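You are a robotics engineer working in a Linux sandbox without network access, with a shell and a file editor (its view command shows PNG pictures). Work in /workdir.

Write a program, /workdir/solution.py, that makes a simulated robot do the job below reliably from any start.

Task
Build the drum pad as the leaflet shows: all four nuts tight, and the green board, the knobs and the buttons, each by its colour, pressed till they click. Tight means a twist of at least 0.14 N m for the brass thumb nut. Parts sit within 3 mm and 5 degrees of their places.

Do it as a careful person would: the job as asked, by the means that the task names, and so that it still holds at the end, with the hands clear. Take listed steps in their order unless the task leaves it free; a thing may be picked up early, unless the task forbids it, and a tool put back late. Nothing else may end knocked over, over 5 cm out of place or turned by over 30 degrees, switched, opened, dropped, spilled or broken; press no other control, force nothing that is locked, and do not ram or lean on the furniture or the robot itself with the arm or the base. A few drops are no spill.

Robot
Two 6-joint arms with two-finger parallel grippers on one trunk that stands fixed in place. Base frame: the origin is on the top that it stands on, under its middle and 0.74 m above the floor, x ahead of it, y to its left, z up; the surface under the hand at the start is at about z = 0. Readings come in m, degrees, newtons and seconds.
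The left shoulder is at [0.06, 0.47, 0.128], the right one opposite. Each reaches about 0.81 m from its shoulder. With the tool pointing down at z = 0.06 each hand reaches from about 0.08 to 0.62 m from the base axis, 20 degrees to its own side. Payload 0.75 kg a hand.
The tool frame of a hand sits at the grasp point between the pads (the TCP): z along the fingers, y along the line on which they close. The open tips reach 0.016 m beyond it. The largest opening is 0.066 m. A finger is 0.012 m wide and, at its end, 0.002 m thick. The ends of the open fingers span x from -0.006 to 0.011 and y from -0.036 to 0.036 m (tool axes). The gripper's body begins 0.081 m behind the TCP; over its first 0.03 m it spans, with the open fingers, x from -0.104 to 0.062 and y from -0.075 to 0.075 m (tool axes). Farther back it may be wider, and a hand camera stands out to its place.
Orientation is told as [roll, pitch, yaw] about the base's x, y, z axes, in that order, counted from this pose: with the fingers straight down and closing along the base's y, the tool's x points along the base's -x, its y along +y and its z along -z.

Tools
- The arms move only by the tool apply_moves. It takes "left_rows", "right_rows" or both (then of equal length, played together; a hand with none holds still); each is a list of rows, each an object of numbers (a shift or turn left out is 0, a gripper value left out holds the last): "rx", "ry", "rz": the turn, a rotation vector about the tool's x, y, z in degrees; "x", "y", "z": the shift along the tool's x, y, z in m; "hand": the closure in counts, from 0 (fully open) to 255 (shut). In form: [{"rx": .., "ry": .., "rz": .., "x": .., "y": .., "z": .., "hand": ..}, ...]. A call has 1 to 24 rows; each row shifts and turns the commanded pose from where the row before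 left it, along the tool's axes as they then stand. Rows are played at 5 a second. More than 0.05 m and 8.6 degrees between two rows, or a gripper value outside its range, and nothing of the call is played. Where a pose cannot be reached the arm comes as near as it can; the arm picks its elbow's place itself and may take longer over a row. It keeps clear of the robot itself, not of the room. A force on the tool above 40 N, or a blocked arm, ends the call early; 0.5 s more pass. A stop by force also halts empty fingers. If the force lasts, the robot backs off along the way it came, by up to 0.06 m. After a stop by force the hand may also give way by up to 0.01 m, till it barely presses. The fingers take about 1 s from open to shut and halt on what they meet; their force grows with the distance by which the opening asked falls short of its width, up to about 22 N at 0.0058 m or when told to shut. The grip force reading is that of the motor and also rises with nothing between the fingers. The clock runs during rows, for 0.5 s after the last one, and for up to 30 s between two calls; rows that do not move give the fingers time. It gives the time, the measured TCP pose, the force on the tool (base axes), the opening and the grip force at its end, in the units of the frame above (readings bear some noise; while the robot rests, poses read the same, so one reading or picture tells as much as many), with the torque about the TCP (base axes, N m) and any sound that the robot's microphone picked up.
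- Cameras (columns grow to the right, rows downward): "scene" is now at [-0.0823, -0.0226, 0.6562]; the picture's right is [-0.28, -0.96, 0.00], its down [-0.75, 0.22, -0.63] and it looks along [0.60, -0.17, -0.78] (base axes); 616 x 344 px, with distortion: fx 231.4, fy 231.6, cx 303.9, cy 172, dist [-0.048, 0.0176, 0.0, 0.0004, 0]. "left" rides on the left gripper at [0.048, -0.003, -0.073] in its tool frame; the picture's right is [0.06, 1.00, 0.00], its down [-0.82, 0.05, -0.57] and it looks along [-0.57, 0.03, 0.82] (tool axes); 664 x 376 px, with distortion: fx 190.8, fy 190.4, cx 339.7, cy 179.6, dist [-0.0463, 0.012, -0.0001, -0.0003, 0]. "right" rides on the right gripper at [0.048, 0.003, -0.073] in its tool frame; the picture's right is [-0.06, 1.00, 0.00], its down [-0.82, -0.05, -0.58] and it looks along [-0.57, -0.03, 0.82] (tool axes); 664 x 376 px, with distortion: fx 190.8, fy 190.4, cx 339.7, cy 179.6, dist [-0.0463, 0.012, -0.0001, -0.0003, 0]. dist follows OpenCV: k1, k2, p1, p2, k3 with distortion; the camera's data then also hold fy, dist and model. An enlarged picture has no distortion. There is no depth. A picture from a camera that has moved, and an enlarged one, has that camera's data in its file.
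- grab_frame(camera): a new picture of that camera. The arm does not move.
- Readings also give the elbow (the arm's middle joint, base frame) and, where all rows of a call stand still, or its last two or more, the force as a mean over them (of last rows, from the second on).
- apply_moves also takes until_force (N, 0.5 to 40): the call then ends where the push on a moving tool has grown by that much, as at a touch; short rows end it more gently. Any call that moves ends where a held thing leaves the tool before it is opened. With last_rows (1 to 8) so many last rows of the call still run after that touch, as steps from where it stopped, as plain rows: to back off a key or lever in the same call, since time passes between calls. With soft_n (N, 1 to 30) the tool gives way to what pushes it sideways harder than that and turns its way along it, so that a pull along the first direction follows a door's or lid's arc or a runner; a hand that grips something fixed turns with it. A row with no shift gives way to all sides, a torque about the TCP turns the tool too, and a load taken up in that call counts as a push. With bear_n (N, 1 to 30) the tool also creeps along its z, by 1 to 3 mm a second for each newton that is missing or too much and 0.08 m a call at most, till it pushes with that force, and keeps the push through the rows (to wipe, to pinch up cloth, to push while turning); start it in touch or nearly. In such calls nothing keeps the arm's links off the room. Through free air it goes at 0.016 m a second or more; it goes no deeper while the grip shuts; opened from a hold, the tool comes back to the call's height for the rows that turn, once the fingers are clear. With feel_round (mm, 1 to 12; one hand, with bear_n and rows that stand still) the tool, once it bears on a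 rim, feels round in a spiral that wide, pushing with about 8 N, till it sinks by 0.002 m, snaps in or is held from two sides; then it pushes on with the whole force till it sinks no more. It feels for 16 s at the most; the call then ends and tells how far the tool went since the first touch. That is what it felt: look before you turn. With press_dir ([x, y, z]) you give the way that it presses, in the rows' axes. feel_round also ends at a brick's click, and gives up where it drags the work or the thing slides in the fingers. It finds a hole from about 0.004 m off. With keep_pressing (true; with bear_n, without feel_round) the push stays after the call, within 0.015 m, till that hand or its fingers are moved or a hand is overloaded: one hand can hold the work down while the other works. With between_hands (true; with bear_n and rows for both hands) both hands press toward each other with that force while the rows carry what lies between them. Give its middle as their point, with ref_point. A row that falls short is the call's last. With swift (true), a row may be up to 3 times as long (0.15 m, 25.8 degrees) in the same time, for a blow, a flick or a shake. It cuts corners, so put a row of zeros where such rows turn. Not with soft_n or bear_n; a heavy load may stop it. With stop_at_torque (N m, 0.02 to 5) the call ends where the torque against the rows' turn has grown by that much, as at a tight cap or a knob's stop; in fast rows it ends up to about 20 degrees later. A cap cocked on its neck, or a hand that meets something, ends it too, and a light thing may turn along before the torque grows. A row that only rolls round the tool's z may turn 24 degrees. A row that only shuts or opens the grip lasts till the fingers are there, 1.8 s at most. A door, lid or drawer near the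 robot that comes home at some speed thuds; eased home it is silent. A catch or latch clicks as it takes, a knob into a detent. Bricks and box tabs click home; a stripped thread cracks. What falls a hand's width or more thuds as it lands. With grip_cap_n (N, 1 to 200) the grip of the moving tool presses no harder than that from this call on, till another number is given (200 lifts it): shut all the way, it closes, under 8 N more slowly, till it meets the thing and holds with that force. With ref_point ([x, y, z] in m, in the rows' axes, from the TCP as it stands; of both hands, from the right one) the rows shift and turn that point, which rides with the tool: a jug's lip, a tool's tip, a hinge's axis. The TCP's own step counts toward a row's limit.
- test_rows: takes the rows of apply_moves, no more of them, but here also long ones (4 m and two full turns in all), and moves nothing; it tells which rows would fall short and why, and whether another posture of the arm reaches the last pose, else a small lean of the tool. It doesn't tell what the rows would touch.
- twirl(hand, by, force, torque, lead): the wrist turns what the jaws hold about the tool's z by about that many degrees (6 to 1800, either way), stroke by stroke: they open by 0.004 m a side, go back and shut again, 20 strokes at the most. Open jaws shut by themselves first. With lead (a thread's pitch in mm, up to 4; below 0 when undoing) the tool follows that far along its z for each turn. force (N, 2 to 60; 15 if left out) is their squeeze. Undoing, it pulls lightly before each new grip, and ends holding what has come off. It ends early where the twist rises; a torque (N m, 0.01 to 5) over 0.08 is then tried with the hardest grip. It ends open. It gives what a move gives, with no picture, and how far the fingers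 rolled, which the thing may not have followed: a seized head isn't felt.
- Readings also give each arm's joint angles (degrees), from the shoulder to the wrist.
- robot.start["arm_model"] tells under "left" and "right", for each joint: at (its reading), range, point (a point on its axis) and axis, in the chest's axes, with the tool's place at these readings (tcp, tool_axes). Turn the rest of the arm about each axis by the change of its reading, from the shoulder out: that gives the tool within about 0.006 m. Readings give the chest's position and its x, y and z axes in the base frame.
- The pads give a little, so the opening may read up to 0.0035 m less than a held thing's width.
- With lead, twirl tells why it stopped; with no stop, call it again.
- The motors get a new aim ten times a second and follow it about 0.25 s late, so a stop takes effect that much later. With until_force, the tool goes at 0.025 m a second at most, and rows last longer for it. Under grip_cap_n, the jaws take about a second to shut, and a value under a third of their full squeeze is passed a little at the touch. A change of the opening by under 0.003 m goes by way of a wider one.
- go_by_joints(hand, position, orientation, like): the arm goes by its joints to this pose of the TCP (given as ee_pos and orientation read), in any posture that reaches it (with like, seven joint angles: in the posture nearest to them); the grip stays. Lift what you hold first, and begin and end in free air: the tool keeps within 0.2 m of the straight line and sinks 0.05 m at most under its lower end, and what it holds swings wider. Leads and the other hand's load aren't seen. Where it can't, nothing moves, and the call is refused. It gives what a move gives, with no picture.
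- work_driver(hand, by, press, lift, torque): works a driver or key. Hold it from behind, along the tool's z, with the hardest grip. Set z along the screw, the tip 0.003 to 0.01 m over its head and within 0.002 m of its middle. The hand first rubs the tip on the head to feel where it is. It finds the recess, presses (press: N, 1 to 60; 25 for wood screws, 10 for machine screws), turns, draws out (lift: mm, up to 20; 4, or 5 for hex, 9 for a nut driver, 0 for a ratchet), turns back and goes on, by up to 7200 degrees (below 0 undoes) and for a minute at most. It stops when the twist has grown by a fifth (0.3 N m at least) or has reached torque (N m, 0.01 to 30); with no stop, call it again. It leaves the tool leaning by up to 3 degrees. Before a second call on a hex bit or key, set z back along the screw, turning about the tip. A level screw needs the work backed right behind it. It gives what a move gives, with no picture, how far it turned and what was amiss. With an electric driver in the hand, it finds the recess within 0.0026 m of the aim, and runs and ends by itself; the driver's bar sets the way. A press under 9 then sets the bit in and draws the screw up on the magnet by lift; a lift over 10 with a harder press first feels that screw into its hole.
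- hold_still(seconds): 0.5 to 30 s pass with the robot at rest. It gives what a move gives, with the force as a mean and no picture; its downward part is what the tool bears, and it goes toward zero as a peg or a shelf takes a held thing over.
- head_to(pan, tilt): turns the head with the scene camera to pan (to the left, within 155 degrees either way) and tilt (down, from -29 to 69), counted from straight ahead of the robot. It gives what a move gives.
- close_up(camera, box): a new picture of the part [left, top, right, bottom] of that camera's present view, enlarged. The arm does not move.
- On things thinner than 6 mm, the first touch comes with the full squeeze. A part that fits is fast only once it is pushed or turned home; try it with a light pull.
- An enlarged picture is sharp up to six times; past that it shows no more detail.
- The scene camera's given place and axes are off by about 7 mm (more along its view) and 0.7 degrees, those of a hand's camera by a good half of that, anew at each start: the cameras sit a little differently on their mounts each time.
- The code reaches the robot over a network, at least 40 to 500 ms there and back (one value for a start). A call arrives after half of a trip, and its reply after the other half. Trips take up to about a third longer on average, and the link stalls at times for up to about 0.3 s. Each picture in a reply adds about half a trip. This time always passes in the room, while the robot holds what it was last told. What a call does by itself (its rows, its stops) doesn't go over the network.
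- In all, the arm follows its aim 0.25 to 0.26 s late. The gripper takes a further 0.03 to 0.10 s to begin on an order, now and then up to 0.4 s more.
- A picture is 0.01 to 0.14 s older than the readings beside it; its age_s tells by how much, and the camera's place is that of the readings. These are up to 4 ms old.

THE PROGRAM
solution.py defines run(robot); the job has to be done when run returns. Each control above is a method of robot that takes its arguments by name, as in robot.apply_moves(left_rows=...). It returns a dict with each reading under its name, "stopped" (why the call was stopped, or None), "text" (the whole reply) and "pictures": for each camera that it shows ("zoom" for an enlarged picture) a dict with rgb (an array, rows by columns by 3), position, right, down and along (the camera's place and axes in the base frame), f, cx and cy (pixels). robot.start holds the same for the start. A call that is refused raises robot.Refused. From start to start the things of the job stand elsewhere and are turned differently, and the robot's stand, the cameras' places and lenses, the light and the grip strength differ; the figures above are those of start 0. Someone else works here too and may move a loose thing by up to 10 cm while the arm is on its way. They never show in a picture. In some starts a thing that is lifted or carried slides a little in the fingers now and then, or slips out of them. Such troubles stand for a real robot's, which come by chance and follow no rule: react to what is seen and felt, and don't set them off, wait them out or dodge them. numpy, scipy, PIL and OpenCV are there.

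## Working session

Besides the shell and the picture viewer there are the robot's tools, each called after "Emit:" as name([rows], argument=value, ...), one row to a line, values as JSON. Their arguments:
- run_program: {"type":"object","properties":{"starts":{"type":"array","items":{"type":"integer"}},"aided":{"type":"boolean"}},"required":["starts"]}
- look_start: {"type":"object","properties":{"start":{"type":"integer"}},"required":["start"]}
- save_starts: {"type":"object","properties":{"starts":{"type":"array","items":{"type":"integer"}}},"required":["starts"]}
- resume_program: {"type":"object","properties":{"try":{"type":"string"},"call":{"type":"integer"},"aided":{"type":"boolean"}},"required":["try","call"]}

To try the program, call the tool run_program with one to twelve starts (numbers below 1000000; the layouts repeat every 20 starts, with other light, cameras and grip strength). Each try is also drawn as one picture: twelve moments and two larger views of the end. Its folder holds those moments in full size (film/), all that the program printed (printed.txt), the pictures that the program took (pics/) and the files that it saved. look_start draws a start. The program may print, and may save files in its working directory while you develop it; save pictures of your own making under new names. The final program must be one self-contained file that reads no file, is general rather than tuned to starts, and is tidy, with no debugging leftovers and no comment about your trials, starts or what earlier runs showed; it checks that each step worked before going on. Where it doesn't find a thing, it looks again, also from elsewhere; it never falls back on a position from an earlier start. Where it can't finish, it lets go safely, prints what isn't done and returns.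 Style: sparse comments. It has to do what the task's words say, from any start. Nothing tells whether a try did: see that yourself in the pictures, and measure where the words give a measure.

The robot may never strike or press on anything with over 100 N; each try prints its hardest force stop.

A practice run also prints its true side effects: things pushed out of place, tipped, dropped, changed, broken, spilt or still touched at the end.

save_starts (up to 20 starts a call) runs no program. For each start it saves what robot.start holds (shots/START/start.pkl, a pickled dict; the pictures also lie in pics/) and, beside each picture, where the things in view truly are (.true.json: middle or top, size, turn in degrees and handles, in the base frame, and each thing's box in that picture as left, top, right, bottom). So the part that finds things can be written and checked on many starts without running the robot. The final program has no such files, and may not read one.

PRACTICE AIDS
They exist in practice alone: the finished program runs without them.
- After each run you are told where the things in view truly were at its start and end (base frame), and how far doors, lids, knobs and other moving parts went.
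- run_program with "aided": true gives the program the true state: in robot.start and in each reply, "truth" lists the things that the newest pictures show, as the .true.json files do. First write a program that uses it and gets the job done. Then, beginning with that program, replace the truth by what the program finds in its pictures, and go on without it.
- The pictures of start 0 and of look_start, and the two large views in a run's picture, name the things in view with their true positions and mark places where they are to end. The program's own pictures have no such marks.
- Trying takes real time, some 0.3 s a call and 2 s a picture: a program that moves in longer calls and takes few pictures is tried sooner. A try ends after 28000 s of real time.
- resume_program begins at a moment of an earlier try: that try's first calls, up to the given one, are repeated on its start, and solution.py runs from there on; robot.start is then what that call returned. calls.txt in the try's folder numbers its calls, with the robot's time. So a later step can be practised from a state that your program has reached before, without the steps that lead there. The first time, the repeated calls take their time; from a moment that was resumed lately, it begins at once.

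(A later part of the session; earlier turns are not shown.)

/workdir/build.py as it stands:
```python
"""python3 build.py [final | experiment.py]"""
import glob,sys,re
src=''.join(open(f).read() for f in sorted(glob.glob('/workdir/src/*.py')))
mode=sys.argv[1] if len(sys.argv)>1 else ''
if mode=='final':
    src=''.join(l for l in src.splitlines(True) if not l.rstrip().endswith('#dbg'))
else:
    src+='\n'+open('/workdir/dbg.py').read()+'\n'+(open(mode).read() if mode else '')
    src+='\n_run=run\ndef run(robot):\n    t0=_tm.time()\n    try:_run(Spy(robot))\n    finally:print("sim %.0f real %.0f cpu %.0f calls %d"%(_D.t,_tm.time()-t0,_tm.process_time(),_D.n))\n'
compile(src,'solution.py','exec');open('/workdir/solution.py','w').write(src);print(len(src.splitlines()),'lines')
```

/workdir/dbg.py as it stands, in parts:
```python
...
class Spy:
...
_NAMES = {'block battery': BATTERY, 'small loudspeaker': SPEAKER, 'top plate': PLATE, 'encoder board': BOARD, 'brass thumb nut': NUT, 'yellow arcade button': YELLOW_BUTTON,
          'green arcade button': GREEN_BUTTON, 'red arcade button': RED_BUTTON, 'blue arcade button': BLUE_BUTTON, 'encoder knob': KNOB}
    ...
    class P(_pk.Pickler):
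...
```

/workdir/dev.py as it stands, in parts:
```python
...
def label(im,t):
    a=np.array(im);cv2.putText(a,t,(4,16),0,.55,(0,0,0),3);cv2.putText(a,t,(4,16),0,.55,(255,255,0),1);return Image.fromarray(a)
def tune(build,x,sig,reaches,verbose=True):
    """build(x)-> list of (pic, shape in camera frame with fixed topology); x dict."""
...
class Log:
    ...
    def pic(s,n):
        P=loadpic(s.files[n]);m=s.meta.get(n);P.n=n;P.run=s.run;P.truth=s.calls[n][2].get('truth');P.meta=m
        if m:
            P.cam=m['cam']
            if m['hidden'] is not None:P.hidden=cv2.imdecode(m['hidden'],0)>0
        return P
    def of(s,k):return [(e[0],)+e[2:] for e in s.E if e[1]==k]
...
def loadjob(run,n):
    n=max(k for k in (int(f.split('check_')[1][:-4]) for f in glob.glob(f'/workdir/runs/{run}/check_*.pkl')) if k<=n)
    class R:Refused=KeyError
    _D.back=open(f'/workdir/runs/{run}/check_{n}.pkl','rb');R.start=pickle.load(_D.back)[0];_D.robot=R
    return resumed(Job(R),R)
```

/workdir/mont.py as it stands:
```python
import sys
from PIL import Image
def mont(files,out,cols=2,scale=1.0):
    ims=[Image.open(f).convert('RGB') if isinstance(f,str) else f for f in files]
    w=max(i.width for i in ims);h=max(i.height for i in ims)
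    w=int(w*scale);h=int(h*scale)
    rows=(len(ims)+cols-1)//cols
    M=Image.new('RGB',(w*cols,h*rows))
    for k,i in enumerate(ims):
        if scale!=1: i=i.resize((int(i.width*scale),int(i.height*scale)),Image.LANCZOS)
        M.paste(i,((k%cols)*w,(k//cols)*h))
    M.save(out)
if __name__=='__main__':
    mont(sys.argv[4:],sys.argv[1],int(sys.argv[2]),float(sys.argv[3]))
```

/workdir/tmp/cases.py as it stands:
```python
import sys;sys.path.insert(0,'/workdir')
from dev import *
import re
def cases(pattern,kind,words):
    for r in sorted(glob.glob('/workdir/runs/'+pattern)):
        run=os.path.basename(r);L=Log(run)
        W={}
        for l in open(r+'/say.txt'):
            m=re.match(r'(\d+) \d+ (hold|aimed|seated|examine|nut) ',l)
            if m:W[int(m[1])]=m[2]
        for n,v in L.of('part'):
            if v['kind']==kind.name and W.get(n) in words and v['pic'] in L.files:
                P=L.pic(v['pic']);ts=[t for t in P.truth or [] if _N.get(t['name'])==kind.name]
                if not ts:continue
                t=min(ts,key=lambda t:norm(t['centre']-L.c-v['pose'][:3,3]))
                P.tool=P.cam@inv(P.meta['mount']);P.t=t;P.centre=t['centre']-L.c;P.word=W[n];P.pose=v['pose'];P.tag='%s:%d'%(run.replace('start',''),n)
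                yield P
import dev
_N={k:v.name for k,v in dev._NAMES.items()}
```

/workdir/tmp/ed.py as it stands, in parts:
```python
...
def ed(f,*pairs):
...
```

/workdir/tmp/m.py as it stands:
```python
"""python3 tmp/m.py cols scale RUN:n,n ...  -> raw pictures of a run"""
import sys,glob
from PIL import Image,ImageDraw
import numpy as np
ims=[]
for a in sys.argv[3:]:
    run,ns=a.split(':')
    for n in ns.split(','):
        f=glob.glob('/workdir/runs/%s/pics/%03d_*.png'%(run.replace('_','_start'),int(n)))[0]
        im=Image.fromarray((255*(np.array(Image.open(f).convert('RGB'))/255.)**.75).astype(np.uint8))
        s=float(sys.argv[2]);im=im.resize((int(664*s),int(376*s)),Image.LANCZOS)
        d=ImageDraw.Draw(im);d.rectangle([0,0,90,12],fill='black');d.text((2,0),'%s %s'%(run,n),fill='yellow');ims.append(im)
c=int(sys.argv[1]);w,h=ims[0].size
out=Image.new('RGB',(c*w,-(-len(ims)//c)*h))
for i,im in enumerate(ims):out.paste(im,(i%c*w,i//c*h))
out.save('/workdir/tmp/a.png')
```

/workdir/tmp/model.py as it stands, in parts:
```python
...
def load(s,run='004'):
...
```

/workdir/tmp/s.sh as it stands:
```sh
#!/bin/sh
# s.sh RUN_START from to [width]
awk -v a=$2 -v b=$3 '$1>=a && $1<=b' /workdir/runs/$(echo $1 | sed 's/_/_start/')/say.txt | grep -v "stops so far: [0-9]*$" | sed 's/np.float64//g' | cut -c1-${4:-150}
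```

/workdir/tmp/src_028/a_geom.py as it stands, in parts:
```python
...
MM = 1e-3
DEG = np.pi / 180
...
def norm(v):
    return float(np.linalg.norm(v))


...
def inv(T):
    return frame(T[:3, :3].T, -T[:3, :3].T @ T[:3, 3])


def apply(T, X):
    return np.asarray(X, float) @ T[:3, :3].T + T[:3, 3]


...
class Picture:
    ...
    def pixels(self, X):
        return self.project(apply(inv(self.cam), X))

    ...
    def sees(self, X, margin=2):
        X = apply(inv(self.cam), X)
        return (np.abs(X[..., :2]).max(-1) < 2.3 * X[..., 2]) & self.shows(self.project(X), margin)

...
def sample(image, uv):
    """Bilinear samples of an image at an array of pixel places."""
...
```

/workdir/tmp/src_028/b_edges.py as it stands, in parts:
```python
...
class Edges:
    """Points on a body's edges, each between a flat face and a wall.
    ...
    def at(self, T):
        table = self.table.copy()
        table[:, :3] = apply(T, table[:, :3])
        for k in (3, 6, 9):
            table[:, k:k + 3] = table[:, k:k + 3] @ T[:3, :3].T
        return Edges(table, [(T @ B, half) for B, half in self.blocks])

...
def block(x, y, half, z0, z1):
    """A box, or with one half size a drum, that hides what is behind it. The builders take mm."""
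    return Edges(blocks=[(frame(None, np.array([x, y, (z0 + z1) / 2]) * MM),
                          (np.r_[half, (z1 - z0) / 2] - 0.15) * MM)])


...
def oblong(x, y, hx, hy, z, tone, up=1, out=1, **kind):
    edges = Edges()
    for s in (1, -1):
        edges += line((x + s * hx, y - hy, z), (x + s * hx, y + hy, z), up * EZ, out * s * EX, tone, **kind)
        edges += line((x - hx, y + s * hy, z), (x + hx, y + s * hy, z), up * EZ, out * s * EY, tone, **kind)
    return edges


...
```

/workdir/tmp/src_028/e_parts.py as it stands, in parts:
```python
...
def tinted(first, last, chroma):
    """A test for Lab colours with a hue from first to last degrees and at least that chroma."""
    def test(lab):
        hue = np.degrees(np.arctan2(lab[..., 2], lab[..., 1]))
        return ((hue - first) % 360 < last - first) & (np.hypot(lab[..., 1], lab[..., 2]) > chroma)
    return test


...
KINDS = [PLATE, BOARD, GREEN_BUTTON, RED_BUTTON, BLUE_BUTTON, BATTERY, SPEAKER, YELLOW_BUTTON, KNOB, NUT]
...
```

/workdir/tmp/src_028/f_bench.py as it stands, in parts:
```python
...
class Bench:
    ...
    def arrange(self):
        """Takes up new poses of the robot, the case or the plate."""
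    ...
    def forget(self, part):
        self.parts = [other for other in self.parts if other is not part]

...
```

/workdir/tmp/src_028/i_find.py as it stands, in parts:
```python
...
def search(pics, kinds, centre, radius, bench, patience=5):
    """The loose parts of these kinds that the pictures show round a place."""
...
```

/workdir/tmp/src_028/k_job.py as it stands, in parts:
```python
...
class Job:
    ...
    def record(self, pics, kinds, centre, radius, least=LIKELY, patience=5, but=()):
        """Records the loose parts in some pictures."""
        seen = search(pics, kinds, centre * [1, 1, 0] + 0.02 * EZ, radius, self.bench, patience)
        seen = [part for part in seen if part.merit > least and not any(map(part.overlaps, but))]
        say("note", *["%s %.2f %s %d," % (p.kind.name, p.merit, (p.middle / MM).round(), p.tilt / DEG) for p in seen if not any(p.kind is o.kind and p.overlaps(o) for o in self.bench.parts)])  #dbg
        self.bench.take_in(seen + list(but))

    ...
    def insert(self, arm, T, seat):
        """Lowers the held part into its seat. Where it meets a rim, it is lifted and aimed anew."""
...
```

View /workdir/tmp/a.png

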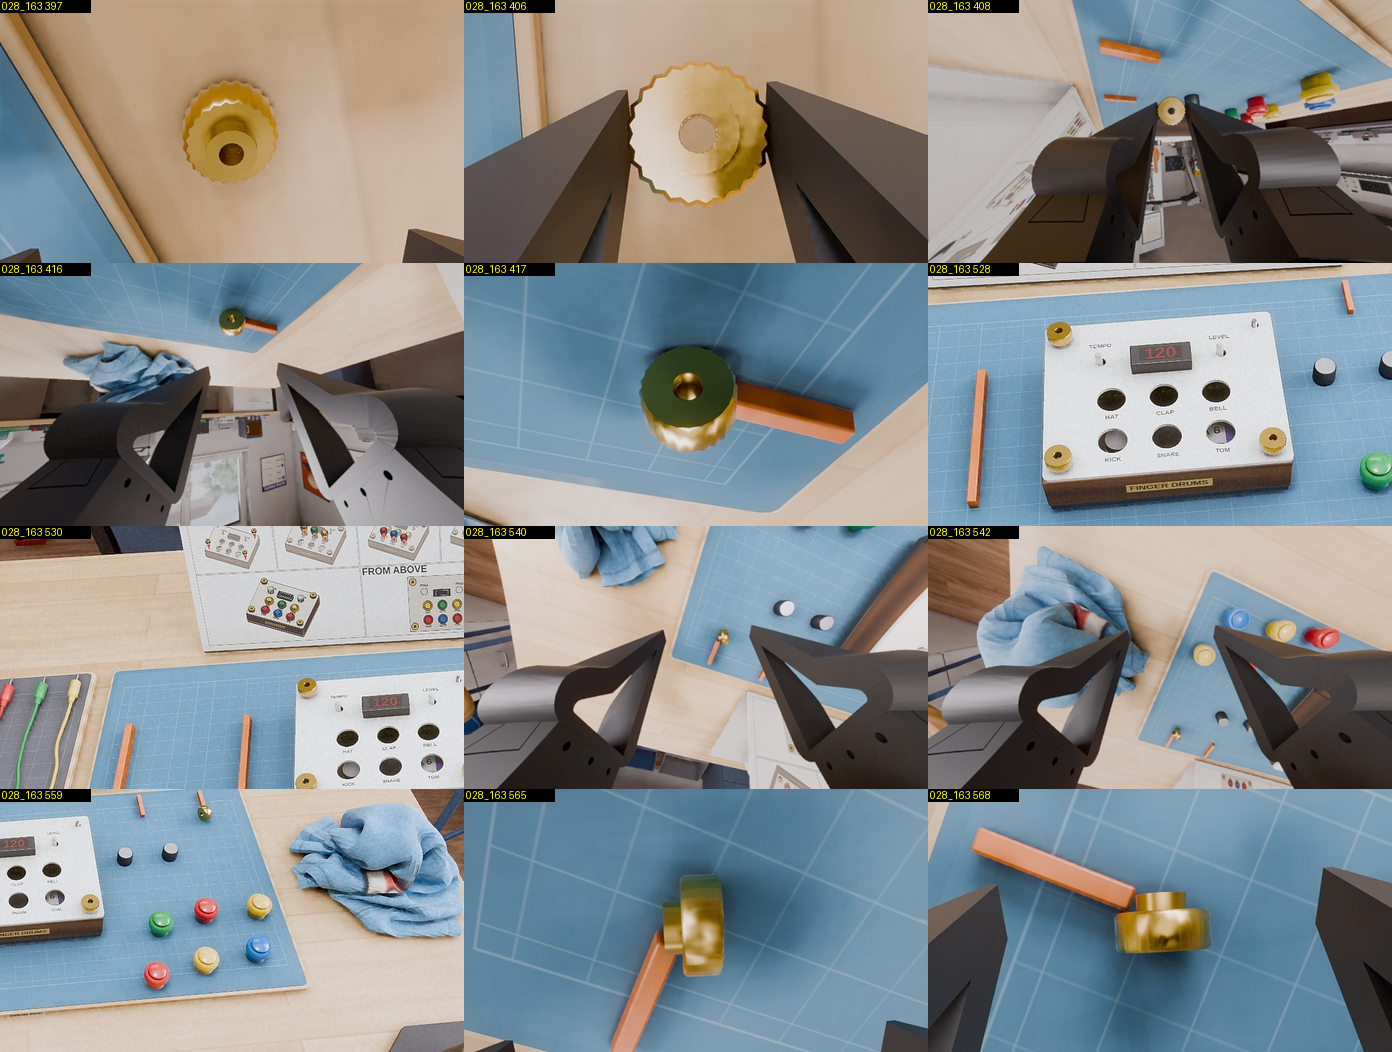

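```bash
cd /workdir && cat exp/drop.py; tail -3 exp/dropA.py; grep -n -E "TROUBLE|left the|thud|slipp" runs/0{19,20,21,24,25}_*/say.txt | cut -c1-220 | head -50
```

```text
_rng=np.random.default_rng(int(_os.getcwd().split('start')[-1].split('_')[0]))
_drops={}
_follow=Arm.follow
def _dropping(self,path,width=None,rest=1):
    part=self.held
    if part is not None and _drops.get(part.kind,0)<DROP_MOST.get(part.kind,0) and part.middle[2]>0.0:
        far=norm(self.true(path[-1])[:2,3]-self.pose[:2,3])>0.05
        if _rng.random()<(DROP_P if far else DROP_P/5):
            _drops[part.kind]=_drops.get(part.kind,0)+1
            _follow(self,path[:1+_rng.integers(len(path))],None,0)
            say('DROP',part.kind.name,part.middle/MM)
            self.set_opening(min(self.width+0.006,WIDEST));self.set_opening(0)
            if self.width<0.008: raise Trouble('dropped')
            return _follow(self,path[-1:],None,rest) if not far else self.travel(self.true(path[-1]))
    return _follow(self,path,width,rest)
Arm.follow=_dropping
    return _follow(self,path,width,rest)
Arm.follow=_dropping
DROP_P=0.7;DROP_MOST={BOARD:2,SPEAKER:2,BATTERY:2,PLATE:2}
runs/020_start55/say.txt:116:140 189 TROUBLE the battery isn't in its place
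runs/020_start55/say.txt:142:156 208 TROUBLE crash
runs/020_start55/say.txt:153:173 233 TROUBLE the battery slipped out
runs/020_start55/say.txt:164:173 233 TROUBLE crash
runs/020_start55/say.txt:175:173 233 TROUBLE crash
runs/020_start55/say.txt:186:173 233 TROUBLE crash
runs/020_start55/say.txt:197:173 233 TROUBLE crash
runs/020_start60/say.txt:77:100 165 TROUBLE the battery can't be reached
runs/020_start60/say.txt:81:110 174 TROUBLE the battery can't be reached
runs/020_start60/say.txt:85:117 174 TROUBLE the battery can't be reached
runs/020_start60/say.txt:89:124 174 TROUBLE the battery can't be reached
runs/020_start60/say.txt:93:131 174 TROUBLE the battery can't be reached
runs/020_start60/say.txt:97:138 174 TROUBLE the battery can't be reached
runs/020_start60/say.txt:101:145 174 TROUBLE the battery can't be reached
runs/020_start61/say.txt:172:209 279 TROUBLE the nut isn't on its stud
runs/020_start62/say.txt:125:160 255 TROUBLE the top plate isn't in its place
runs/020_start62/say.txt:165:213 379 TROUBLE no plate was found
runs/020_start62/say.txt:271:352 657 TROUBLE the plate couldn't be taken the right way up
runs/020_start62/say.txt:347:453 872 TROUBLE no plate was found
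runs/020_start62/say.txt:403:528 1037 TROUBLE no plate was found
runs/020_start62/say.txt:459:603 1202 TROUBLE no plate was found
runs/020_start62/say.txt:565:742 1474 TROUBLE the plate couldn't be taken the right way up
runs/020_start63/say.txt:103:133 170 TROUBLE the battery isn't in its place
runs/020_start67/say.txt:85:94 132 TROUBLE crash
runs/021_start55/say.txt:541:717 995 TROUBLE the nut isn't on its stud
runs/021_start55/say.txt:879:1085 1480 TROUBLE the left knob doesn't go in
runs/021_start55/say.txt:980:1195 1608 TROUBLE the left knob doesn't go in
runs/021_start80/say.txt:271:331 410 TROUBLE the fingers missed the nut
runs/021_start80/say.txt:481:653 852 TROUBLE the nut isn't on its stud
runs/021_start81/say.txt:237:308 445 TROUBLE the front left nut isn't in its place
runs/021_start81/say.txt:262:340 486 TROUBLE the front left nut isn't in its place
runs/021_start81/say.txt:288:373 527 TROUBLE the front left nut isn't in its place
runs/021_start81/say.txt:311:403 561 TROUBLE the front left nut isn't in its place
runs/021_start81/say.txt:319:416 576 TROUBLE the nut can't be reached
runs/021_start81/say.txt:327:429 590 TROUBLE the nut can't be reached
runs/021_start81/say.txt:335:442 605 TROUBLE the nut can't be reached
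runs/021_start83/say.txt:318:427 628 TROUBLE the nut can't be reached
runs/021_start83/say.txt:350:464 675 TROUBLE the front right nut isn't in its place
runs/021_start83/say.txt:377:497 721 TROUBLE the front right nut isn't in its place
runs/021_start83/say.txt:475:601 850 TROUBLE the front right nut isn't in its place
runs/021_start83/say.txt:503:641 918 TROUBLE no nut was found
runs/021_start83/say.txt:525:675 967 TROUBLE no nut was found
runs/021_start83/say.txt:547:709 1016 TROUBLE no nut was found
runs/021_start86/say.txt:394:504 652 TROUBLE the front right nut doesn't go in
runs/021_start86/say.txt:564:747 999 TROUBLE the nut isn't on its stud
runs/021_start88/say.txt:331:423 631 TROUBLE the front right nut doesn't go in
runs/021_start90/say.txt:167:204 338 TROUBLE the fingers missed the nut
runs/021_start90/say.txt:183:230 388 TROUBLE the left arm met something
runs/021_start90/say.txt:234:269 450 TROUBLE the left arm met something
runs/021_start90/say.txt:301:319 524 TROUBLE the fingers missed the nut
```

```bash
cd /workdir && for d in runs/027_*; do echo "== $d"; grep -E "DROP|TROUBLE|CRASH" $d/say.txt | cut -c1-110 | head -9; done
```

```text
== runs/027_start140
45 63 DROP board [35.4 -1.1 73.7]
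47 66 TROUBLE dropped
97 130 DROP speaker [-20.8 43.7 77.5]
99 132 TROUBLE dropped
138 183 DROP speaker [-29.8 39.4 43.8]
140 185 TROUBLE dropped
190 246 DROP battery [149.9 -68.8 45.7]
192 248 TROUBLE dropped
212 275 DROP battery [78.6 -22.4 109.7]
== runs/027_start141
49 74 DROP board [35.6 3.1 69.3]
51 77 TROUBLE dropped
122 177 DROP speaker [-30.4 41.2 32.1]
147 210 DROP battery [6.1 -301.9 67.6]
149 212 TROUBLE dropped
228 320 DROP plate [0.3 -0.5 89.7]
230 323 TROUBLE dropped
266 412 TROUBLE no plate was found
302 502 TROUBLE no plate was found
== runs/027_start142
44 62 DROP board [133.6 -230.3 55.8]
46 64 TROUBLE dropped
98 139 DROP speaker [55.1 -154.7 95.5]
100 141 TROUBLE dropped
120 166 DROP speaker [55.9 -68.4 104.7]
122 168 TROUBLE dropped
158 229 TROUBLE no speaker was found
194 289 TROUBLE no speaker was found
230 352 TROUBLE no speaker was found
== runs/027_start144
46 65 DROP board [35.6 -0.7 73.3]
48 67 TROUBLE dropped
66 92 DROP board [35.7 -0.0 57.1]
68 94 TROUBLE dropped
116 158 DROP speaker [-28.2 40.1 47.3]
118 161 TROUBLE dropped
177 233 DROP battery [-29.9 -38.8 50.4]
179 235 TROUBLE dropped
211 273 DROP battery [-29.1 -36.6 36.5]
== runs/027_start146
45 70 DROP board [36.2 -2.3 73.8]
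47 73 TROUBLE dropped
98 150 DROP speaker [72.6 -154.7 35.8]
100 152 TROUBLE dropped
122 186 DROP speaker [-30.6 36.8 54.0]
124 189 TROUBLE dropped
187 275 DROP battery [18.5 -289.2 83.3]
189 278 TROUBLE dropped
207 304 DROP battery [18.2 -290.0 55.6]
== runs/027_start147
87 114 DROP speaker [60.1 -48.8 111.5]
89 117 TROUBLE dropped
114 150 TROUBLE the speaker can't be reached
127 169 TROUBLE the speaker can't be reached
140 188 TROUBLE the speaker can't be reached
153 207 TROUBLE the speaker can't be reached
166 226 TROUBLE the speaker can't be reached
179 245 TROUBLE the speaker can't be reached
== runs/027_start148
45 64 DROP board [32.2 -0.6 80.5]
47 67 TROUBLE dropped
100 139 DROP speaker [-4.3 35.3 98.5]
102 141 TROUBLE dropped
137 197 TROUBLE the speaker can't be reached
150 215 TROUBLE the speaker can't be reached
163 234 TROUBLE the speaker can't be reached
176 252 TROUBLE the speaker can't be reached
189 270 TROUBLE the speaker can't be reached
== runs/027_start150
43 70 DROP board [95.9 -200.5 51.1]
45 73 TROUBLE dropped
64 106 DROP board [33.4 -3.1 80.8]
66 109 TROUBLE dropped
148 234 DROP battery [-115.6 -255.4 18.1]
153 241 DROP battery [-50.1 -166.1 117.0]
155 244 TROUBLE dropped
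195 310 DROP plate [13.6 95.2 113.7]
197 313 TROUBLE dropped
== runs/027_start151
45 69 DROP board [35.4 1.0 71.9]
47 72 TROUBLE dropped
78 114 DROP board [39.4 2.9 65.7]
107 147 TROUBLE the speaker can't be reached
125 178 DROP speaker [6.6 48.9 99.3]
127 181 TROUBLE dropped
161 234 TROUBLE no speaker was found
186 273 TROUBLE the speaker can't be reached
199 298 TROUBLE the speaker can't be reached
== runs/027_start154
45 63 DROP board [33.9 -2.3 80.2]
47 65 TROUBLE dropped
69 93 DROP board [33.3 -0.4 71.6]
71 95 TROUBLE dropped
140 186 DROP battery [29.1 -176.0 66.6]
142 188 TROUBLE dropped
161 214 DROP battery [-30.7 -38.5 48.7]
163 216 TROUBLE dropped
205 267 DROP plate [-2.5 232.8 67.9]
```

```bash
cd /workdir && grep -n -E "left the|leaves|fell|thud" runs/0{09,1?,20,21,24,25}_*/say.txt | cut -c1-200 | head -30; tmp/s.sh 025_123 36 52 170; grep -n TROUBLE runs/025_start123/say.txt; python3 - <<'E'
from PIL import Image,ImageDraw
import glob,json,numpy as np
ims=[]
for s in (140,142,144,146,147,148,151):
    d='/workdir/runs/027_start%d'%s
    fs=sorted(glob.glob(d+'/pics/*_zoom.json'),key=lambda f:int(f.split('/')[-1].split('_')[0]))
    H=[f for f in fs if json.load(open(f))['position'][2]>.5]
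    print('027_%d:%s'%(s,H[-7].split('/')[-1].split('_')[0]),end=' ')
E
```

```text
runs/012_start14/say.txt:22:22 386    > apply_moves stopped in row 17 (right hand): the held thing left the tool; the commanded pose is now the measured one
runs/025_start123/say.txt:23:44 60    > apply_moves stopped in row 10 (right hand): the held thing left the tool; the commanded pose is now the measured one
runs/025_start123/say.txt:24:44 60 STOPPED stopped in row 10 (right hand): the held thing left the tool; the commanded pose is now the measured one stopped in row 10 (right hand): the held thing left 
runs/025_start123/say.txt:351:472 642    > apply_moves stopped in row 1 (right hand): the held thing left the tool; the commanded pose is now the measured one
runs/025_start123/say.txt:352:472 642 STOPPED stopped in row 1 (right hand): the held thing left the tool; the commanded pose is now the measured one stopped in row 1 (right hand): the held thing left
36 46 look right 2.48 0.88 269.96 [0.2 0.6 0.2 -0.1 -0.0 0.0] True
36 46 grip board 1.69 ('right', 0, 15, (4.71238898038469), (0.2), 0.012) [24.3 43.7 69.8 15.7 59.3 -68.4]
38 50 look right 3.12 0.72 86.08 [0.3 0.3 -0.0 0.1 -0.1 0.2] True
39 50 note
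39 50 examine board 0.71 [117.3 -216.5 37.7] 0.70 ERR[0.3 0.5 -0.3] tilt 0/0 foot 16 True
39 50 grip board 0.71 ('right', 0, 15, (4.71238898038469), (0.2), 0.012) [24.5 43.1 70.6 16.0 58.8 -68.5]
41 55 closed 18.80 [0.4 0.1 1.2 -0.1 0.1 -0.2]
43 57 hold 0.77 0.77 [0.2 -0.3 -0.3 0.1 0.1 -0.4] [3.6 -0.2 12.8] 18.80 ERR[0.4 -0.1 0.5] tilt 0/0 foot 54
43 57 way in 0.19 [49.3 56.6 42.9 10.7 67.3 -42.0]
44 60    > apply_moves stopped in row 10 (right hand): the held thing left the tool; the commanded pose is now the measured one
44 60 STOPPED stopped in row 10 (right hand): the held thing left the tool; the commanded pose is now the measured one stopped in row 10 (right hand): the held thing left
44 60 TROUBLE the right arm met something
44 60 ===== green board 1
49 68 case 0.82 [0.0 -0.1 0.0 0.0 -0.0 -0.0] 0.96 [-0.5 -0.1 0.0 0.0 -0.0 -0.0]
25:44 60 TROUBLE the right arm met something
57:94 128 TROUBLE no board was found
353:472 642 TROUBLE the right arm met something
027_140:373 027_142:346 027_144:411 027_146:455 027_147:211 027_148:238 027_151:262 
```

```bash
cd /workdir && python3 tmp/m.py 3 0.7 027_140:373 027_142:346 027_144:411 027_146:455 027_147:211 027_148:238 027_151:262 $(python3 - <<'E'
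import glob,json
for r,lo in (('025_start123',50),('027_start141',245)):
    d='/workdir/runs/'+r
    fs=sorted(glob.glob(d+'/pics/*_zoom.json'),key=lambda f:int(f.split('/')[-1].split('_')[0]))
    H=[int(f.split('/')[-1].split('_')[0]) for f in fs if json.load(open(f))['position'][2]>.5]
    print('%s:%d'%(r.replace('start',''),[h for h in H if h>lo][0]),end=' ')
E
); tmp/s.sh 025_123 466 474 170
```

```text
466 634   creep [3.0 -0.2 -3.6] miss [-0.2 0.4 -1.0]
467 635 closed 20.50 [0.5 0.2 -0.7 -0.7 0.1 0.0]
469 637 hold 0.31 0.32 [0.5 -0.1 -0.5 -0.0 0.0 -0.0] [2.0 -0.1 14.3] 20.50 ERR[-1.0 0.1 0.2] tilt 179/180 foot 40
469 637 way in inf False
469 637 way down 3.77 45.00 89.35 [108.0 -276.6 32.0] [7.5 50.4 69.7 43.5 78.2 -122.0]
471 641 look right 1.86 0.49 22.13 [-0.0 0.1 0.5 -0.1 0.0 -0.0] False
472 642    > apply_moves stopped in row 1 (right hand): the held thing left the tool; the commanded pose is now the measured one
472 642 STOPPED stopped in row 1 (right hand): the held thing left the tool; the commanded pose is now the measured one stopped in row 1 (right hand): the held thing left
472 642 TROUBLE the right arm met something
472 642 ===== front right nut 1
```

View /workdir/tmp/a.png

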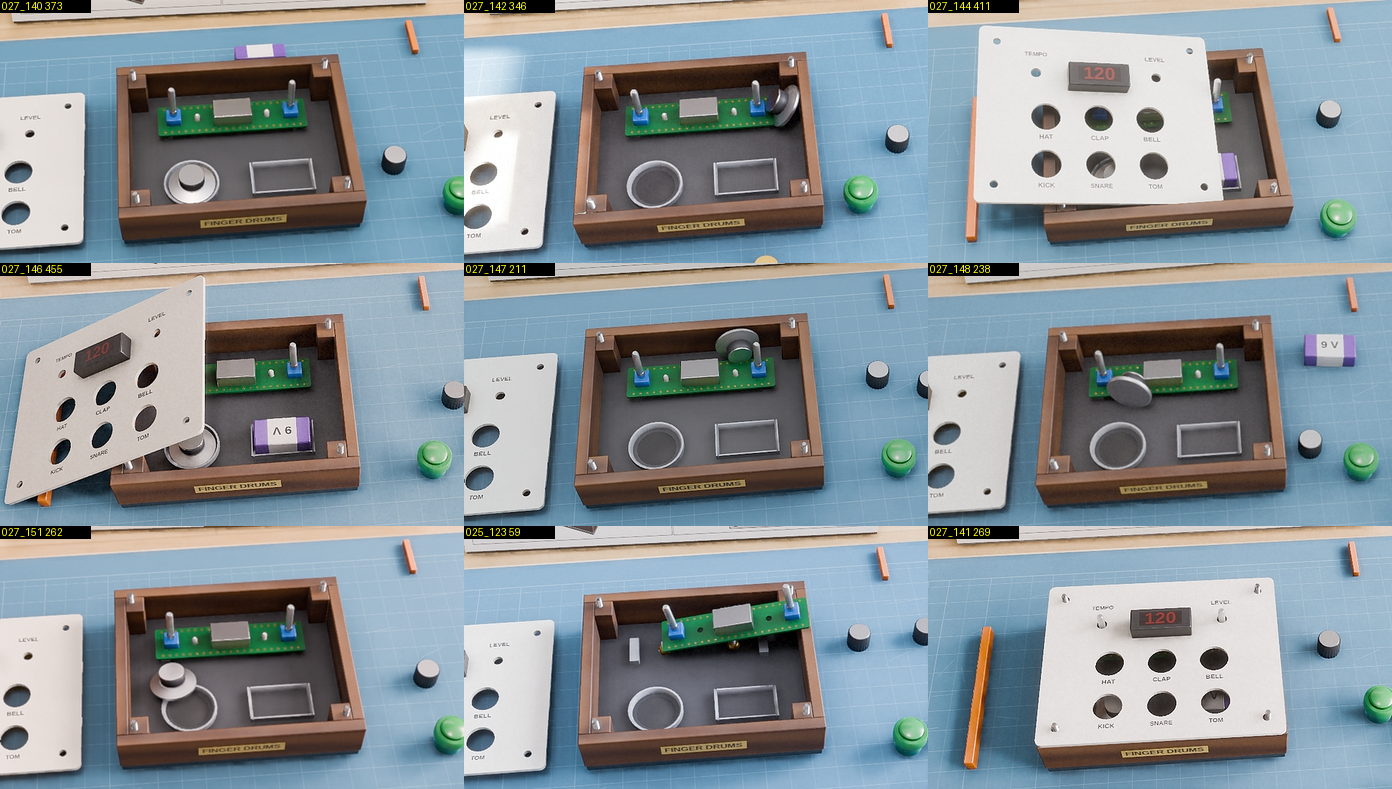

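```bash
cd /workdir && python3 build.py >/dev/null; cat dev.py | head -80; cat > tmp/bat.py <<'E'
import sys;sys.path.insert(0,'/workdir')
from dev import *
import glob
for run in sorted(glob.glob('/workdir/runs/025_*'))[:12]:
    L=Log(run.split('/')[-1])
    seen={}
    for n,v in L.of('pic'):
        if v['side'] and v['found'] and v['found'][2]>.6 and n>200 and v['cam'][2,3]>.12:
            p=L.pic(n)
            for name,c in (('b1',(135,-185)),('b2',(135,-275)),('p1',(0,160)),('p2',(0,300))):
                X=np.array([[c[0]+d,c[1],15] for d in ((-35,0,35) if name[0]=='b' else (-80,-40,0,40,80))])*MM
                if p.sees(X,20).all():
                    d=norm(X.mean(0)-p.cam[:3,3])
                    if d<seen.get(name,(9,))[0]: seen[name]=(d,n,c)
    out=[]
    for name,(d,n,c) in sorted(seen.items()):
        p=L.pic(n);z=15.3 if name[0]=='b' else 21.3
        g=np.dstack([*np.mgrid[c[0]-100:c[0]+100,c[1]-30:c[1]+30],np.full((200,60),z)])
        lab=sample(p.lab,p.pixels(g*MM));m=tinted(25,65,22)(lab)
        l,k=ndimage.label(m)
        if k:
            i=np.argmax(np.bincount(l.ravel())[1:])+1;P=g[l==i]
            out.append('%s x %d..%d y %d..%d cam(%d,%d,%d)'%(name,P[:,0].min(),P[:,0].max(),P[:,1].min(),P[:,1].max(),*(p.cam[:3,3]/MM)))
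    print(run[-3:],' | '.join(out))
E
python3 tmp/bat.py
```

```text
import glob,json,pickle,sys,os
from PIL import Image
from mont import mont
for _f in sorted(glob.glob('/workdir/src/*.py')): exec(compile(open(_f).read(),_f,'exec'))
np.set_printoptions(precision=2,suppress=True,linewidth=200)
def loadpic(base):
    d=json.load(open(base+'.json'));d['rgb']=np.array(Image.open(base+'.png').convert('RGB'));return Picture(d)
def rect(P,cam,z,x0,x1,y0,y1,s=5,grid=10):
    xs=np.arange(x1,x0,-1/s);ys=np.arange(y1,y0,-1/s)
    X=np.stack(list(np.meshgrid(xs,ys,indexing='ij'))+[np.full((len(xs),len(ys)),z)],-1)*MM
    im=sample(P.rgb,P.project(apply(inv(cam),X))).copy()
    im=(255*(im/255.)**.7).astype(np.uint8)
    for x in range(int(np.ceil(x0/grid))*grid,int(x1),grid):
        for y in range(int(np.ceil(y0/grid))*grid,int(y1),grid):
            cv2.circle(im,(int((y1-y)*s),int((x1-x)*s)),1,(255,0,255) if x and y else (0,255,0),-1)
        cv2.putText(im,str(x),(0,int((x1-x)*s)+4),0,.4,(255,255,0),1)
    for y in range(int(np.ceil(y0/grid))*grid,int(y1),grid): cv2.putText(im,str(y),(int((y1-y)*s)-10,10),0,.35,(255,255,0),1)
    return Image.fromarray(im)
def draw(pic,shape,T,s=2,im=None,col=(255,0,255)):
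    im=cv2.resize(pic.rgb,None,fx=s,fy=s,interpolation=cv2.INTER_CUBIC) if im is None else np.array(im)
    X,uv,n,_,_,_=traced(pic,shape,T)
    for p in uv: cv2.circle(im,tuple(int(round(v*16)) for v in (p+.5)*s-.5),12,col,-1,cv2.LINE_AA,4)
    return Image.fromarray(im)
def label(im,t):
    a=np.array(im);cv2.putText(a,t,(4,16),0,.55,(0,0,0),3);cv2.putText(a,t,(4,16),0,.55,(255,255,0),1);return Image.fromarray(a)
def tune(build,x,sig,reaches,verbose=True):
    """build(x)-> list of (pic, shape in camera frame with fixed topology); x dict."""
    keys=list(sig);x0=np.array([x[k] for k in keys],float);S=np.array([sig[k] for k in keys],float)
    for reach in reaches:
        base=build(x);G=[]
        for pic,sh in base:
            s2=Edges(sh.table.copy(),sh.blocks);s2.table[:,16]=np.arange(len(sh.table))
            X,uv,n,sl,tone,idx=traced(pic,s2,np.eye(4));idx=idx.astype(int)
            r,w=nearest_edges(pic,uv,n,tone,reach) if len(idx) else (np.zeros(0),)*2
            G.append((idx,sl,r,w*sh.table[idx,16]/(1+(r/(.4*reach))**2)**2))
        J=[]
        for k in keys:
            y=dict(x);y[k]+=1e-4
            J.append(np.concatenate([((b.table[g[0],:3]-a.table[g[0],:3])*g[1]).sum(1)/1e-4 for (_,a),(_,b),g in zip(base,build(y),G)]))
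        J=np.array(J).T;r=np.concatenate([g[2] for g in G]);w=np.concatenate([g[3] for g in G])/(.4*reach)**2
        cur=np.array([x[k] for k in keys])
        d=np.linalg.solve(J.T@(J*w[:,None])+np.diag(1/S**2),J.T@(w*r)-(cur-x0)/S**2)
        for k,v in zip(keys,d):x[k]+=v
    if verbose:print('rms',round(np.sqrt((w*r*r).sum()/w.sum()),2),'in',round(float((w*(.4*reach)**2).mean()),2))
    return x
U6=np.r_[[MM]*3,[DEG]*3]
exec(open('/workdir/dbg.py').read())
def entries(run):
    f=open(f'/workdir/runs/{run}/log.pkl','rb');out=[]
    while True:
        try:out.append(pickle.load(f))
        except Exception:return out
class Log:
    def __init__(s,run):
        s.run=run;s.E=entries(run);s.start=s.E[0][2]
        files=[f[:-4] for f in sorted(glob.glob(f'/workdir/runs/{run}/pics/*.png'),key=lambda f:int(os.path.basename(f).split('_')[0]))]
        ns=[e[0] for e in s.E if e[1]=='call' and e[2] in('grab_frame','close_up')]
        files=[f for f in files if not os.path.basename(f).startswith('000_')]
        s.files=dict(zip(ns,files[len(files)-len(ns):] if len(files)>len(ns) else files));s.meta={e[0]:e[2] for e in s.E if e[1]=='pic'}
        s.calls={e[0]:e[2:] for e in s.E if e[1]=='call'}
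        pl=[t for t in s.start.get('truth') or [] if t['name']=='top plate']
        s.c=np.array([pl[0]['centre'][0],pl[0]['centre'][1]-.232,0]) if pl else None
    def pic(s,n):
        P=loadpic(s.files[n]);m=s.meta.get(n);P.n=n;P.run=s.run;P.truth=s.calls[n][2].get('truth');P.meta=m
        if m:
            P.cam=m['cam']
            if m['hidden'] is not None:P.hidden=cv2.imdecode(m['hidden'],0)>0
        return P
    def of(s,k):return [(e[0],)+e[2:] for e in s.E if e[1]==k]
def img(P,g=.8):return label(Image.fromarray((255*(P.rgb/255.)**g).astype(np.uint8)),str(getattr(P,'n','')))
def loadjob(run,n):
    n=max(k for k in (int(f.split('check_')[1][:-4]) for f in glob.glob(f'/workdir/runs/{run}/check_*.pkl')) if k<=n)
    class R:Refused=KeyError
    _D.back=open(f'/workdir/runs/{run}/check_{n}.pkl','rb');R.start=pickle.load(_D.back)[0];_D.robot=R
    return resumed(Job(R),R)
121 b1 x 113..153 y -187..-181 cam(18,-121,167) | b2 x 109..155 y -277..-269 cam(-43,-193,122) | p1 x -42..-31 y 174..189 cam(-102,-288,143) | p2 x -30..66 y 270..311 cam(-102,-288,143)
123 b1 x 112..147 y -188..-184 cam(-12,-241,138) | b2 x 114..146 y -278..-273 cam(46,-308,142) | p1 x -79..-49 y 136..161 cam(-227,-149,130) | p2 x -64..70 y 280..299 cam(83,42,183)
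125 b1 x 111..147 y -191..-185 cam(-51,-300,136) | b2 x 112..118 y -279..-274 cam(-6,-318,134) | p1 x -72..-68 y 140..151 cam(-159,-226,139) | p2 x -70..-18 y 270..309 cam(-159,-226,139)
129 b1 x 110..154 y -190..-182 cam(4,-235,120) | b2 x 110..157 y -279..-267 cam(-104,-125,138) | p2 x -79..74 y 270..315 cam(-205,-113,129)
130 b1 x 112..154 y -187..-181 cam(13,-111,165) | b2 x 109..156 y -277..-268 cam(-62,-175,128) | p1 x -78..-47 y 136..164 cam(-200,-125,137) | p2 x -80..67 y 270..301 cam(-221,-63,129)
132 b1 x 113..154 y -188..-181 cam(19,-127,170) | b2 x 117..154 y -276..-268 cam(111,-71,190) | p1 x -68..45 y 150..165 cam(-9,-20,147) | p2 x -68..69 y 280..302 cam(80,39,188)
133 b1 x 113..153 y -187..-181 cam(23,-129,169) | b2 x 116..154 y -274..-268 cam(114,-69,189) | p1 x -74..-61 y 136..162 cam(-157,-144,136) | p2 x -74..63 y 270..300 cam(-183,-115,140)
135 b1 x 112..154 y -187..-181 cam(18,-138,167) | b2 x 116..154 y -275..-268 cam(114,-64,194) | p2 x -65..27 y 270..310 cam(-49,-215,124)
136 b1 x 110..158 y -190..-182 cam(-14,-255,124) | b2 x 116..154 y -273..-267 cam(117,-74,189) | p1 x -83..-59 y 130..144 cam(-14,-255,124) | p2 x -78..66 y 270..303 cam(-205,-87,132)
137 b1 x 113..154 y -187..-181 cam(14,-126,164) | b2 x 117..153 y -273..-267 cam(112,-73,188) | p1 x 4..93 y 130..184 cam(-105,-18,139) | p2 x -71..-12 y 270..288 cam(-166,-205,149)
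138 b1 x 110..156 y -191..-183 cam(-43,-269,140) | b2 x 116..154 y -275..-267 cam(118,-76,192) | p1 x -76..-51 y 138..163 cam(-187,-136,148) | p2 x -76..70 y 270..308 cam(-187,-136,148)
139 b1 x 113..153 y -186..-181 cam(13,-129,161) | b2 x 110..151 y -277..-272 cam(-30,-259,125) | p1 x -79..-27 y 144..163 cam(-225,-65,140) | p2 x -79..62 y 270..298 cam(-225,-65,140)
```

```bash
cd /workdir && cat > tmp/bat2.py <<'E'
import sys;sys.path.insert(0,'/workdir')
from dev import *
V=[]
for r in ('025_start132','025_start133','025_start121'):
    L=Log(r)
    for n,v in L.of('pic'):
        if v['side'] and v['found'] and v['found'][2]>.7 and n>260 and n%3==0: V.append(L.pic(n))
print(len(V))
x=dict(bx=135.,by=-230.,bd=44.,bl=20.,bw=2.5,bh=16.,px=0.,py=232.,pd=66.,pl=68.,pw=4.,ph=21.3)
def sh(x):
    e=Edges()
    for s in(1,-1):
        for X,Y,l,w,h in((x['bx'],x['by']+s*x['bd'],x['bl'],x['bw'],x['bh']),(x['px'],x['py']+s*x['pd'],x['pl'],x['pw'],x['ph'])):
            c=oblong(0,0,20,5,1,(0,.6,1))+oblong(0,0,20,5,0,(0,.6,1),up=-1);t=c.table.copy()
            t[:,:3]=t[:,:3]*[l/20,w/5,h-9.3]+np.array([X,Y,9.3])*MM;e+=Edges(t)
    return e+Edges(blocks=block(0,0,(80,100),0,60).blocks)
b=lambda x:[(P,sh(x).at(inv(P.cam))) for P in V]
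tune(b,x,{k:4 for k in x},[6,5,4,3,2,2,1.5]);print({k:round(v,1) for k,v in x.items()})
E
python3 tmp/bat2.py; cat tmp/e6.py; cat tmp/ed.py; cat tmp/mock.py | head -70
```

```text
30
rms 0.32 in 0.47
{'bx': np.float64(135.6), 'by': np.float64(-231.0), 'bd': np.float64(45.8), 'bl': np.float64(19.6), 'bw': np.float64(2.5), 'bh': np.float64(15.3), 'px': np.float64(1.1), 'py': np.float64(231.9), 'pd': np.float64(68.0), 'pl': np.float64(66.1), 'pw': np.float64(3.2), 'ph': np.float64(20.8)}
"""re-run examine's fit on recorded pictures: e6.py KIND"""
from cases import *
import dev,time
kinds=[k for k in KINDS if sys.argv[1] in k.name]
f='/workdir/tmp/ex_%s.pkl'%sys.argv[1]
if not os.path.exists(f) or len(sys.argv)>2:
    C=[]
    for k in kinds:
        for P in cases(sys.argv[2] if len(sys.argv)>2 else '02*',k,('examine',)):
            P._lab=None;P.kn=k.name;P.truth=None
            if norm(P.centre-apply(P.pose,k.middle))<.015:C.append({**P.__dict__})
    pickle.dump(C,open(f,'wb'))
b=Bench([(.06,.47,.128),(.06,-.47,.128)]);b.base=frame(None,(-.4,0,0));b.arrange();E=[];M=[];t0=time.time()
for d in pickle.load(open(f,'rb')):
    P=Picture.__new__(Picture);P.__dict__.update(d);k=[k for k in KINDS if k.name==P.kn][0]
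    if P.centre[2]>.05:continue
    known=Part(k,k.at(np.eye(3) if not k.folds else P.pose[:3,:3],P.centre+[.002,-.002,0]))
    s=locate(P,k,known.middle,.016,b,known);T=rested(P,s,b).pose;p=Part(k,T)
    e=(p.middle-P.centre)/MM;dt=p.tilt/DEG-P.t['tilt']
    riv=max([r.credit for r in s.rivals if abs(r.tilt/DEG-P.t['tilt'])>35],default=0);good=max([r.credit for r in s.rivals if abs(r.tilt/DEG-P.t['tilt'])<=35],default=0)
    E.append(np.r_[e,dt]);M.append(good-riv)
    if norm(e)>2 or abs(dt)>5 or good-riv<.06 or P.t['tilt']>20:print(P.tag,P.t['tilt'],'dt %.0f'%dt,e,'merit %.2f good %.2f rival %.2f'%(s.merit,good,riv),'raw z %.1f'%((s.middle-P.centre)[2]/MM))
print(len(E),np.median(E,0),np.std(E,0),np.percentile(M,[0,5,50]),'%.1fs each'%((time.time()-t0)/len(E)))
import glob
def ed(f,*pairs):
    p=glob.glob('/workdir/src/%s*.py'%f);assert len(p)==1,p;s=open(p[0]).read()
    for a,b in zip(pairs[::2],pairs[1::2]):
        if isinstance(a,tuple):
            assert s.count(a[0])==1,(f,a[0],s.count(a[0]));i=s.index(a[0]);j=s.index(a[1],i) if a[1] else len(s);s=s[:i]+b+s[j:]
        else:
            assert s.count(a)==1,(f,a,s.count(a));s=s.replace(a,b)
    open(p[0],'w').write(s)
"""Flow test: ideal kinematics, perception stubbed."""
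import sys;sys.path.insert(0,'/workdir')
import dev;from dev import *
import time
L=Log(sys.argv[1]);dev._D.echo=True
n,T,c=L.of('truth')[0]
class Mock:
    class Refused(Exception):pass
    def __init__(s):
        s.start=L.start;s.link={k:Linkage(L.start,k) for k in('left','right')};s.cmd={k:l.first_pose for k,l in s.link.items()};s.w={k:.066 for k in s.cmd};s.turned=0;s.t=0;s.q={};s.heard=''
    def step(s,k):
        q=s.link[k].angles(s.cmd[k]);m,h=arms[k].slack(q);m,h=arms[k].slack(q-m);s.q[k]=np.clip(s.q.get(k,q),q-m-h,q-m+h);return s.q[k]
    def reply(s):
        r={'stopped':None,'text':s.heard,'t':s.t};s.heard='';dev._D.t=s.t;dev._D.n+=1
        for k,l in s.link.items():
            P=l.pose(s.step(k))
            r[k+'_ee_pos']=P[:3,3];r[k+'_orientation']=Rotation.from_matrix(P[:3,:3]@DOWN).as_euler('xyz',degrees=True);r[k+'_gripper_width']=s.w[k];r[k+'_force']=[0,0,0]
            r[k+'_ft_torque']=-P[:3,2]*(.1+np.clip((s.turned-2150)*.0032,0,.2))
        return r
    def apply_moves(s,left_rows=None,right_rows=None,**o):
        k='left' if left_rows else 'right';rows=left_rows or right_rows;assert 1<=len(rows)<=24
        for r in rows:
            assert all(type(v) is float for v in r.values()),r
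            d=[r.get(a,0) for a in('x','y','z','rx','ry','rz')]
            assert norm(d[:3])<=.05 and (norm(d[3:])<=8.6 or norm(d[:5])==0 and abs(d[5])<=24),d
            s.cmd[k]=s.cmd[k]@frame(rot(np.array(d[3:])*DEG),d[:3]);s.t+=.2;s.step(k)
            if .018<s.w[k]<.022 and not arms[k].held and norm(d[:5])==0:s.turned+=d[5]
            if 'hand' in r:
                w=.066*(1-r['hand']/255);A=arms[k];s.t+=.5
                near=[p for p in job.bench.parts if norm(apply(p.pose,p.kind.grips[0][2])-apply(A.pose,PAD))<.012]
                s.w[k]=max(w,near[0].kind.grips[0][0]-.001) if near else w
        s.t+=.7
        return s.reply()
    def go_by_joints(s,hand,position,orientation):
        s.cmd[hand]=frame(Rotation.from_euler('xyz',orientation,degrees=True).as_matrix()@DOWN,position);return s.reply()
R=Mock();dev._D.robot=R;job=Job(R);arms={a.side:a for a in job.arms}
class Pic:n=0;sure=True;cam=frame(None,(0,0,1.))
def find_kit(s):s.whole=Pic();s.bench.base=frame(None,-c);s.bench.arrange()
Head.find_kit=find_kit;Head.find_plate=lambda s,p,h=None:p;Head.find_case=lambda s:None
def take_stock(s):
    if not s.bench.parts:s.bench.parts=[Part(k,k.at(turn_z((t['yaw']+90)*DEG)@turn_y(t['tilt']*DEG*(not k.folds)),np.array(t['centre'])-c)) for t in T for k in[dev._NAMES.get(t['name'])] if k]
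Job.take_stock=take_stock
Arm.look=lambda s:Pic();Arm.zoom=lambda s,*a:Pic()
def cal(s):s.calibrated=True
Arm.calibrate=cal
def examine(s,arm,part):part.examined=True;R.turned=0;return True
Job.examine=examine
dev.near_pose=lambda pic,kind,poses,*a,**k:Part(kind,frame(None,np.r_[poses[0][:2,3],max(57.4,62.2-R.turned/450)*MM]) if kind is NUT and R.turned>50 else poses[0],.7)
press=Arm.press
def p2(s,*a):R.heard='heard: snap';return press(s,*a)
Arm.press=p2
job.build();print(job.left_to_do(),R.t,time.process_time())
```

```bash
cd /workdir/tmp && python3 - <<'E'
from ed import ed
ed('d_kit','''def case_outside():''','''def battens():
    """The strips on which the board and the plate lie ready."""
    return sum((block(135.5, s * 46 - 231, (20, 2.5), 0, 15.3) + block(0, s * 68 + 232, (67, 3.3), 0, 21) for s in (1, -1)), Edges())


def case_outside():''')
ed('f_bench','''        self.floors, self.walls = (floors + lid).blocks, (self.stand.at(self.base) + leaflet + case + studs + lid).blocks
''','''        self.floors, self.walls = (floors + lid).blocks, (self.stand.at(self.base) + leaflet + battens() + case + studs + lid).blocks
''')
E
cat > h1.py <<'E'
"""head search on recorded tiles: h1.py RUN:call:KIND ..."""
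import sys;sys.path.insert(0,'/workdir')
import dev,time
from dev import *
for a in sys.argv[1:]:
    run,n,kn=a.split(':');run=run.replace('_','_start');L=Log(run);job=loadjob(run,int(n));job.bench.arrange();job.bench.blanks=[]
    kind=[k for k in KINDS if kn in k.name][0]
    for arm in job.arms:
        if arm.held: job.bench.forget(arm.held)
    H=[m for m,v in L.of('pic') if m>int(n) and not v['side']][:7]
    pics=[L.pic(m) for m in H[1:]];t0=time.time()
    found=search(pics,[kind],apply(job.bench.base,(.31,-.03,.02)),.52,job.bench)
    T={tuple(t['centre']):t for m,c in L.calls.items() if H[0]<=m<H[0]+7 for t in c[2].get('truth') or [] if dev._NAMES.get(t['name']) is kind}
    print(a,['%.2f %s %d'%(p.merit,(p.middle/MM).round(),p.tilt/DEG) for p in found],'TRUE',[(((np.array(c)-L.c)/MM).round(),t['tilt']) for c,t in T.items()],'%.1fs'%(time.time()-t0))
E
for s in 140 141 142 144 146 147 148 151; do echo -n "$s: "; grep -E "TROUBLE|=====" ../runs/027_start$s/say.txt | awk '/TROUBLE/{printf "%s(%s) ",$1,$NF}'; echo; done
```

```text
140: 47(dropped) 99(dropped) 140(dropped) 192(dropped) 214(dropped) 252(found) 290(found) 303(reached) 316(reached) 329(reached) 
141: 51(dropped) 149(dropped) 230(dropped) 266(found) 302(found) 
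142: 46(dropped) 100(dropped) 122(dropped) 158(found) 194(found) 230(found) 266(found) 302(found) 
144: 48(dropped) 68(dropped) 118(dropped) 179(dropped) 213(dropped) 255(out) 275(dropped) 300(plate) 316(plate) 332(plate) 348(plate) 364(plate) 
146: 47(dropped) 100(dropped) 124(dropped) 189(dropped) 209(dropped) 252(dropped) 288(found) 324(found) 360(found) 396(found) 432(found) 
147: 89(dropped) 114(reached) 127(reached) 140(reached) 153(reached) 166(reached) 179(reached) 
148: 47(dropped) 102(dropped) 137(reached) 150(reached) 163(reached) 176(reached) 189(reached) 202(reached) 
151: 47(dropped) 107(reached) 127(dropped) 161(found) 186(reached) 199(reached) 212(reached) 225(reached) 
```

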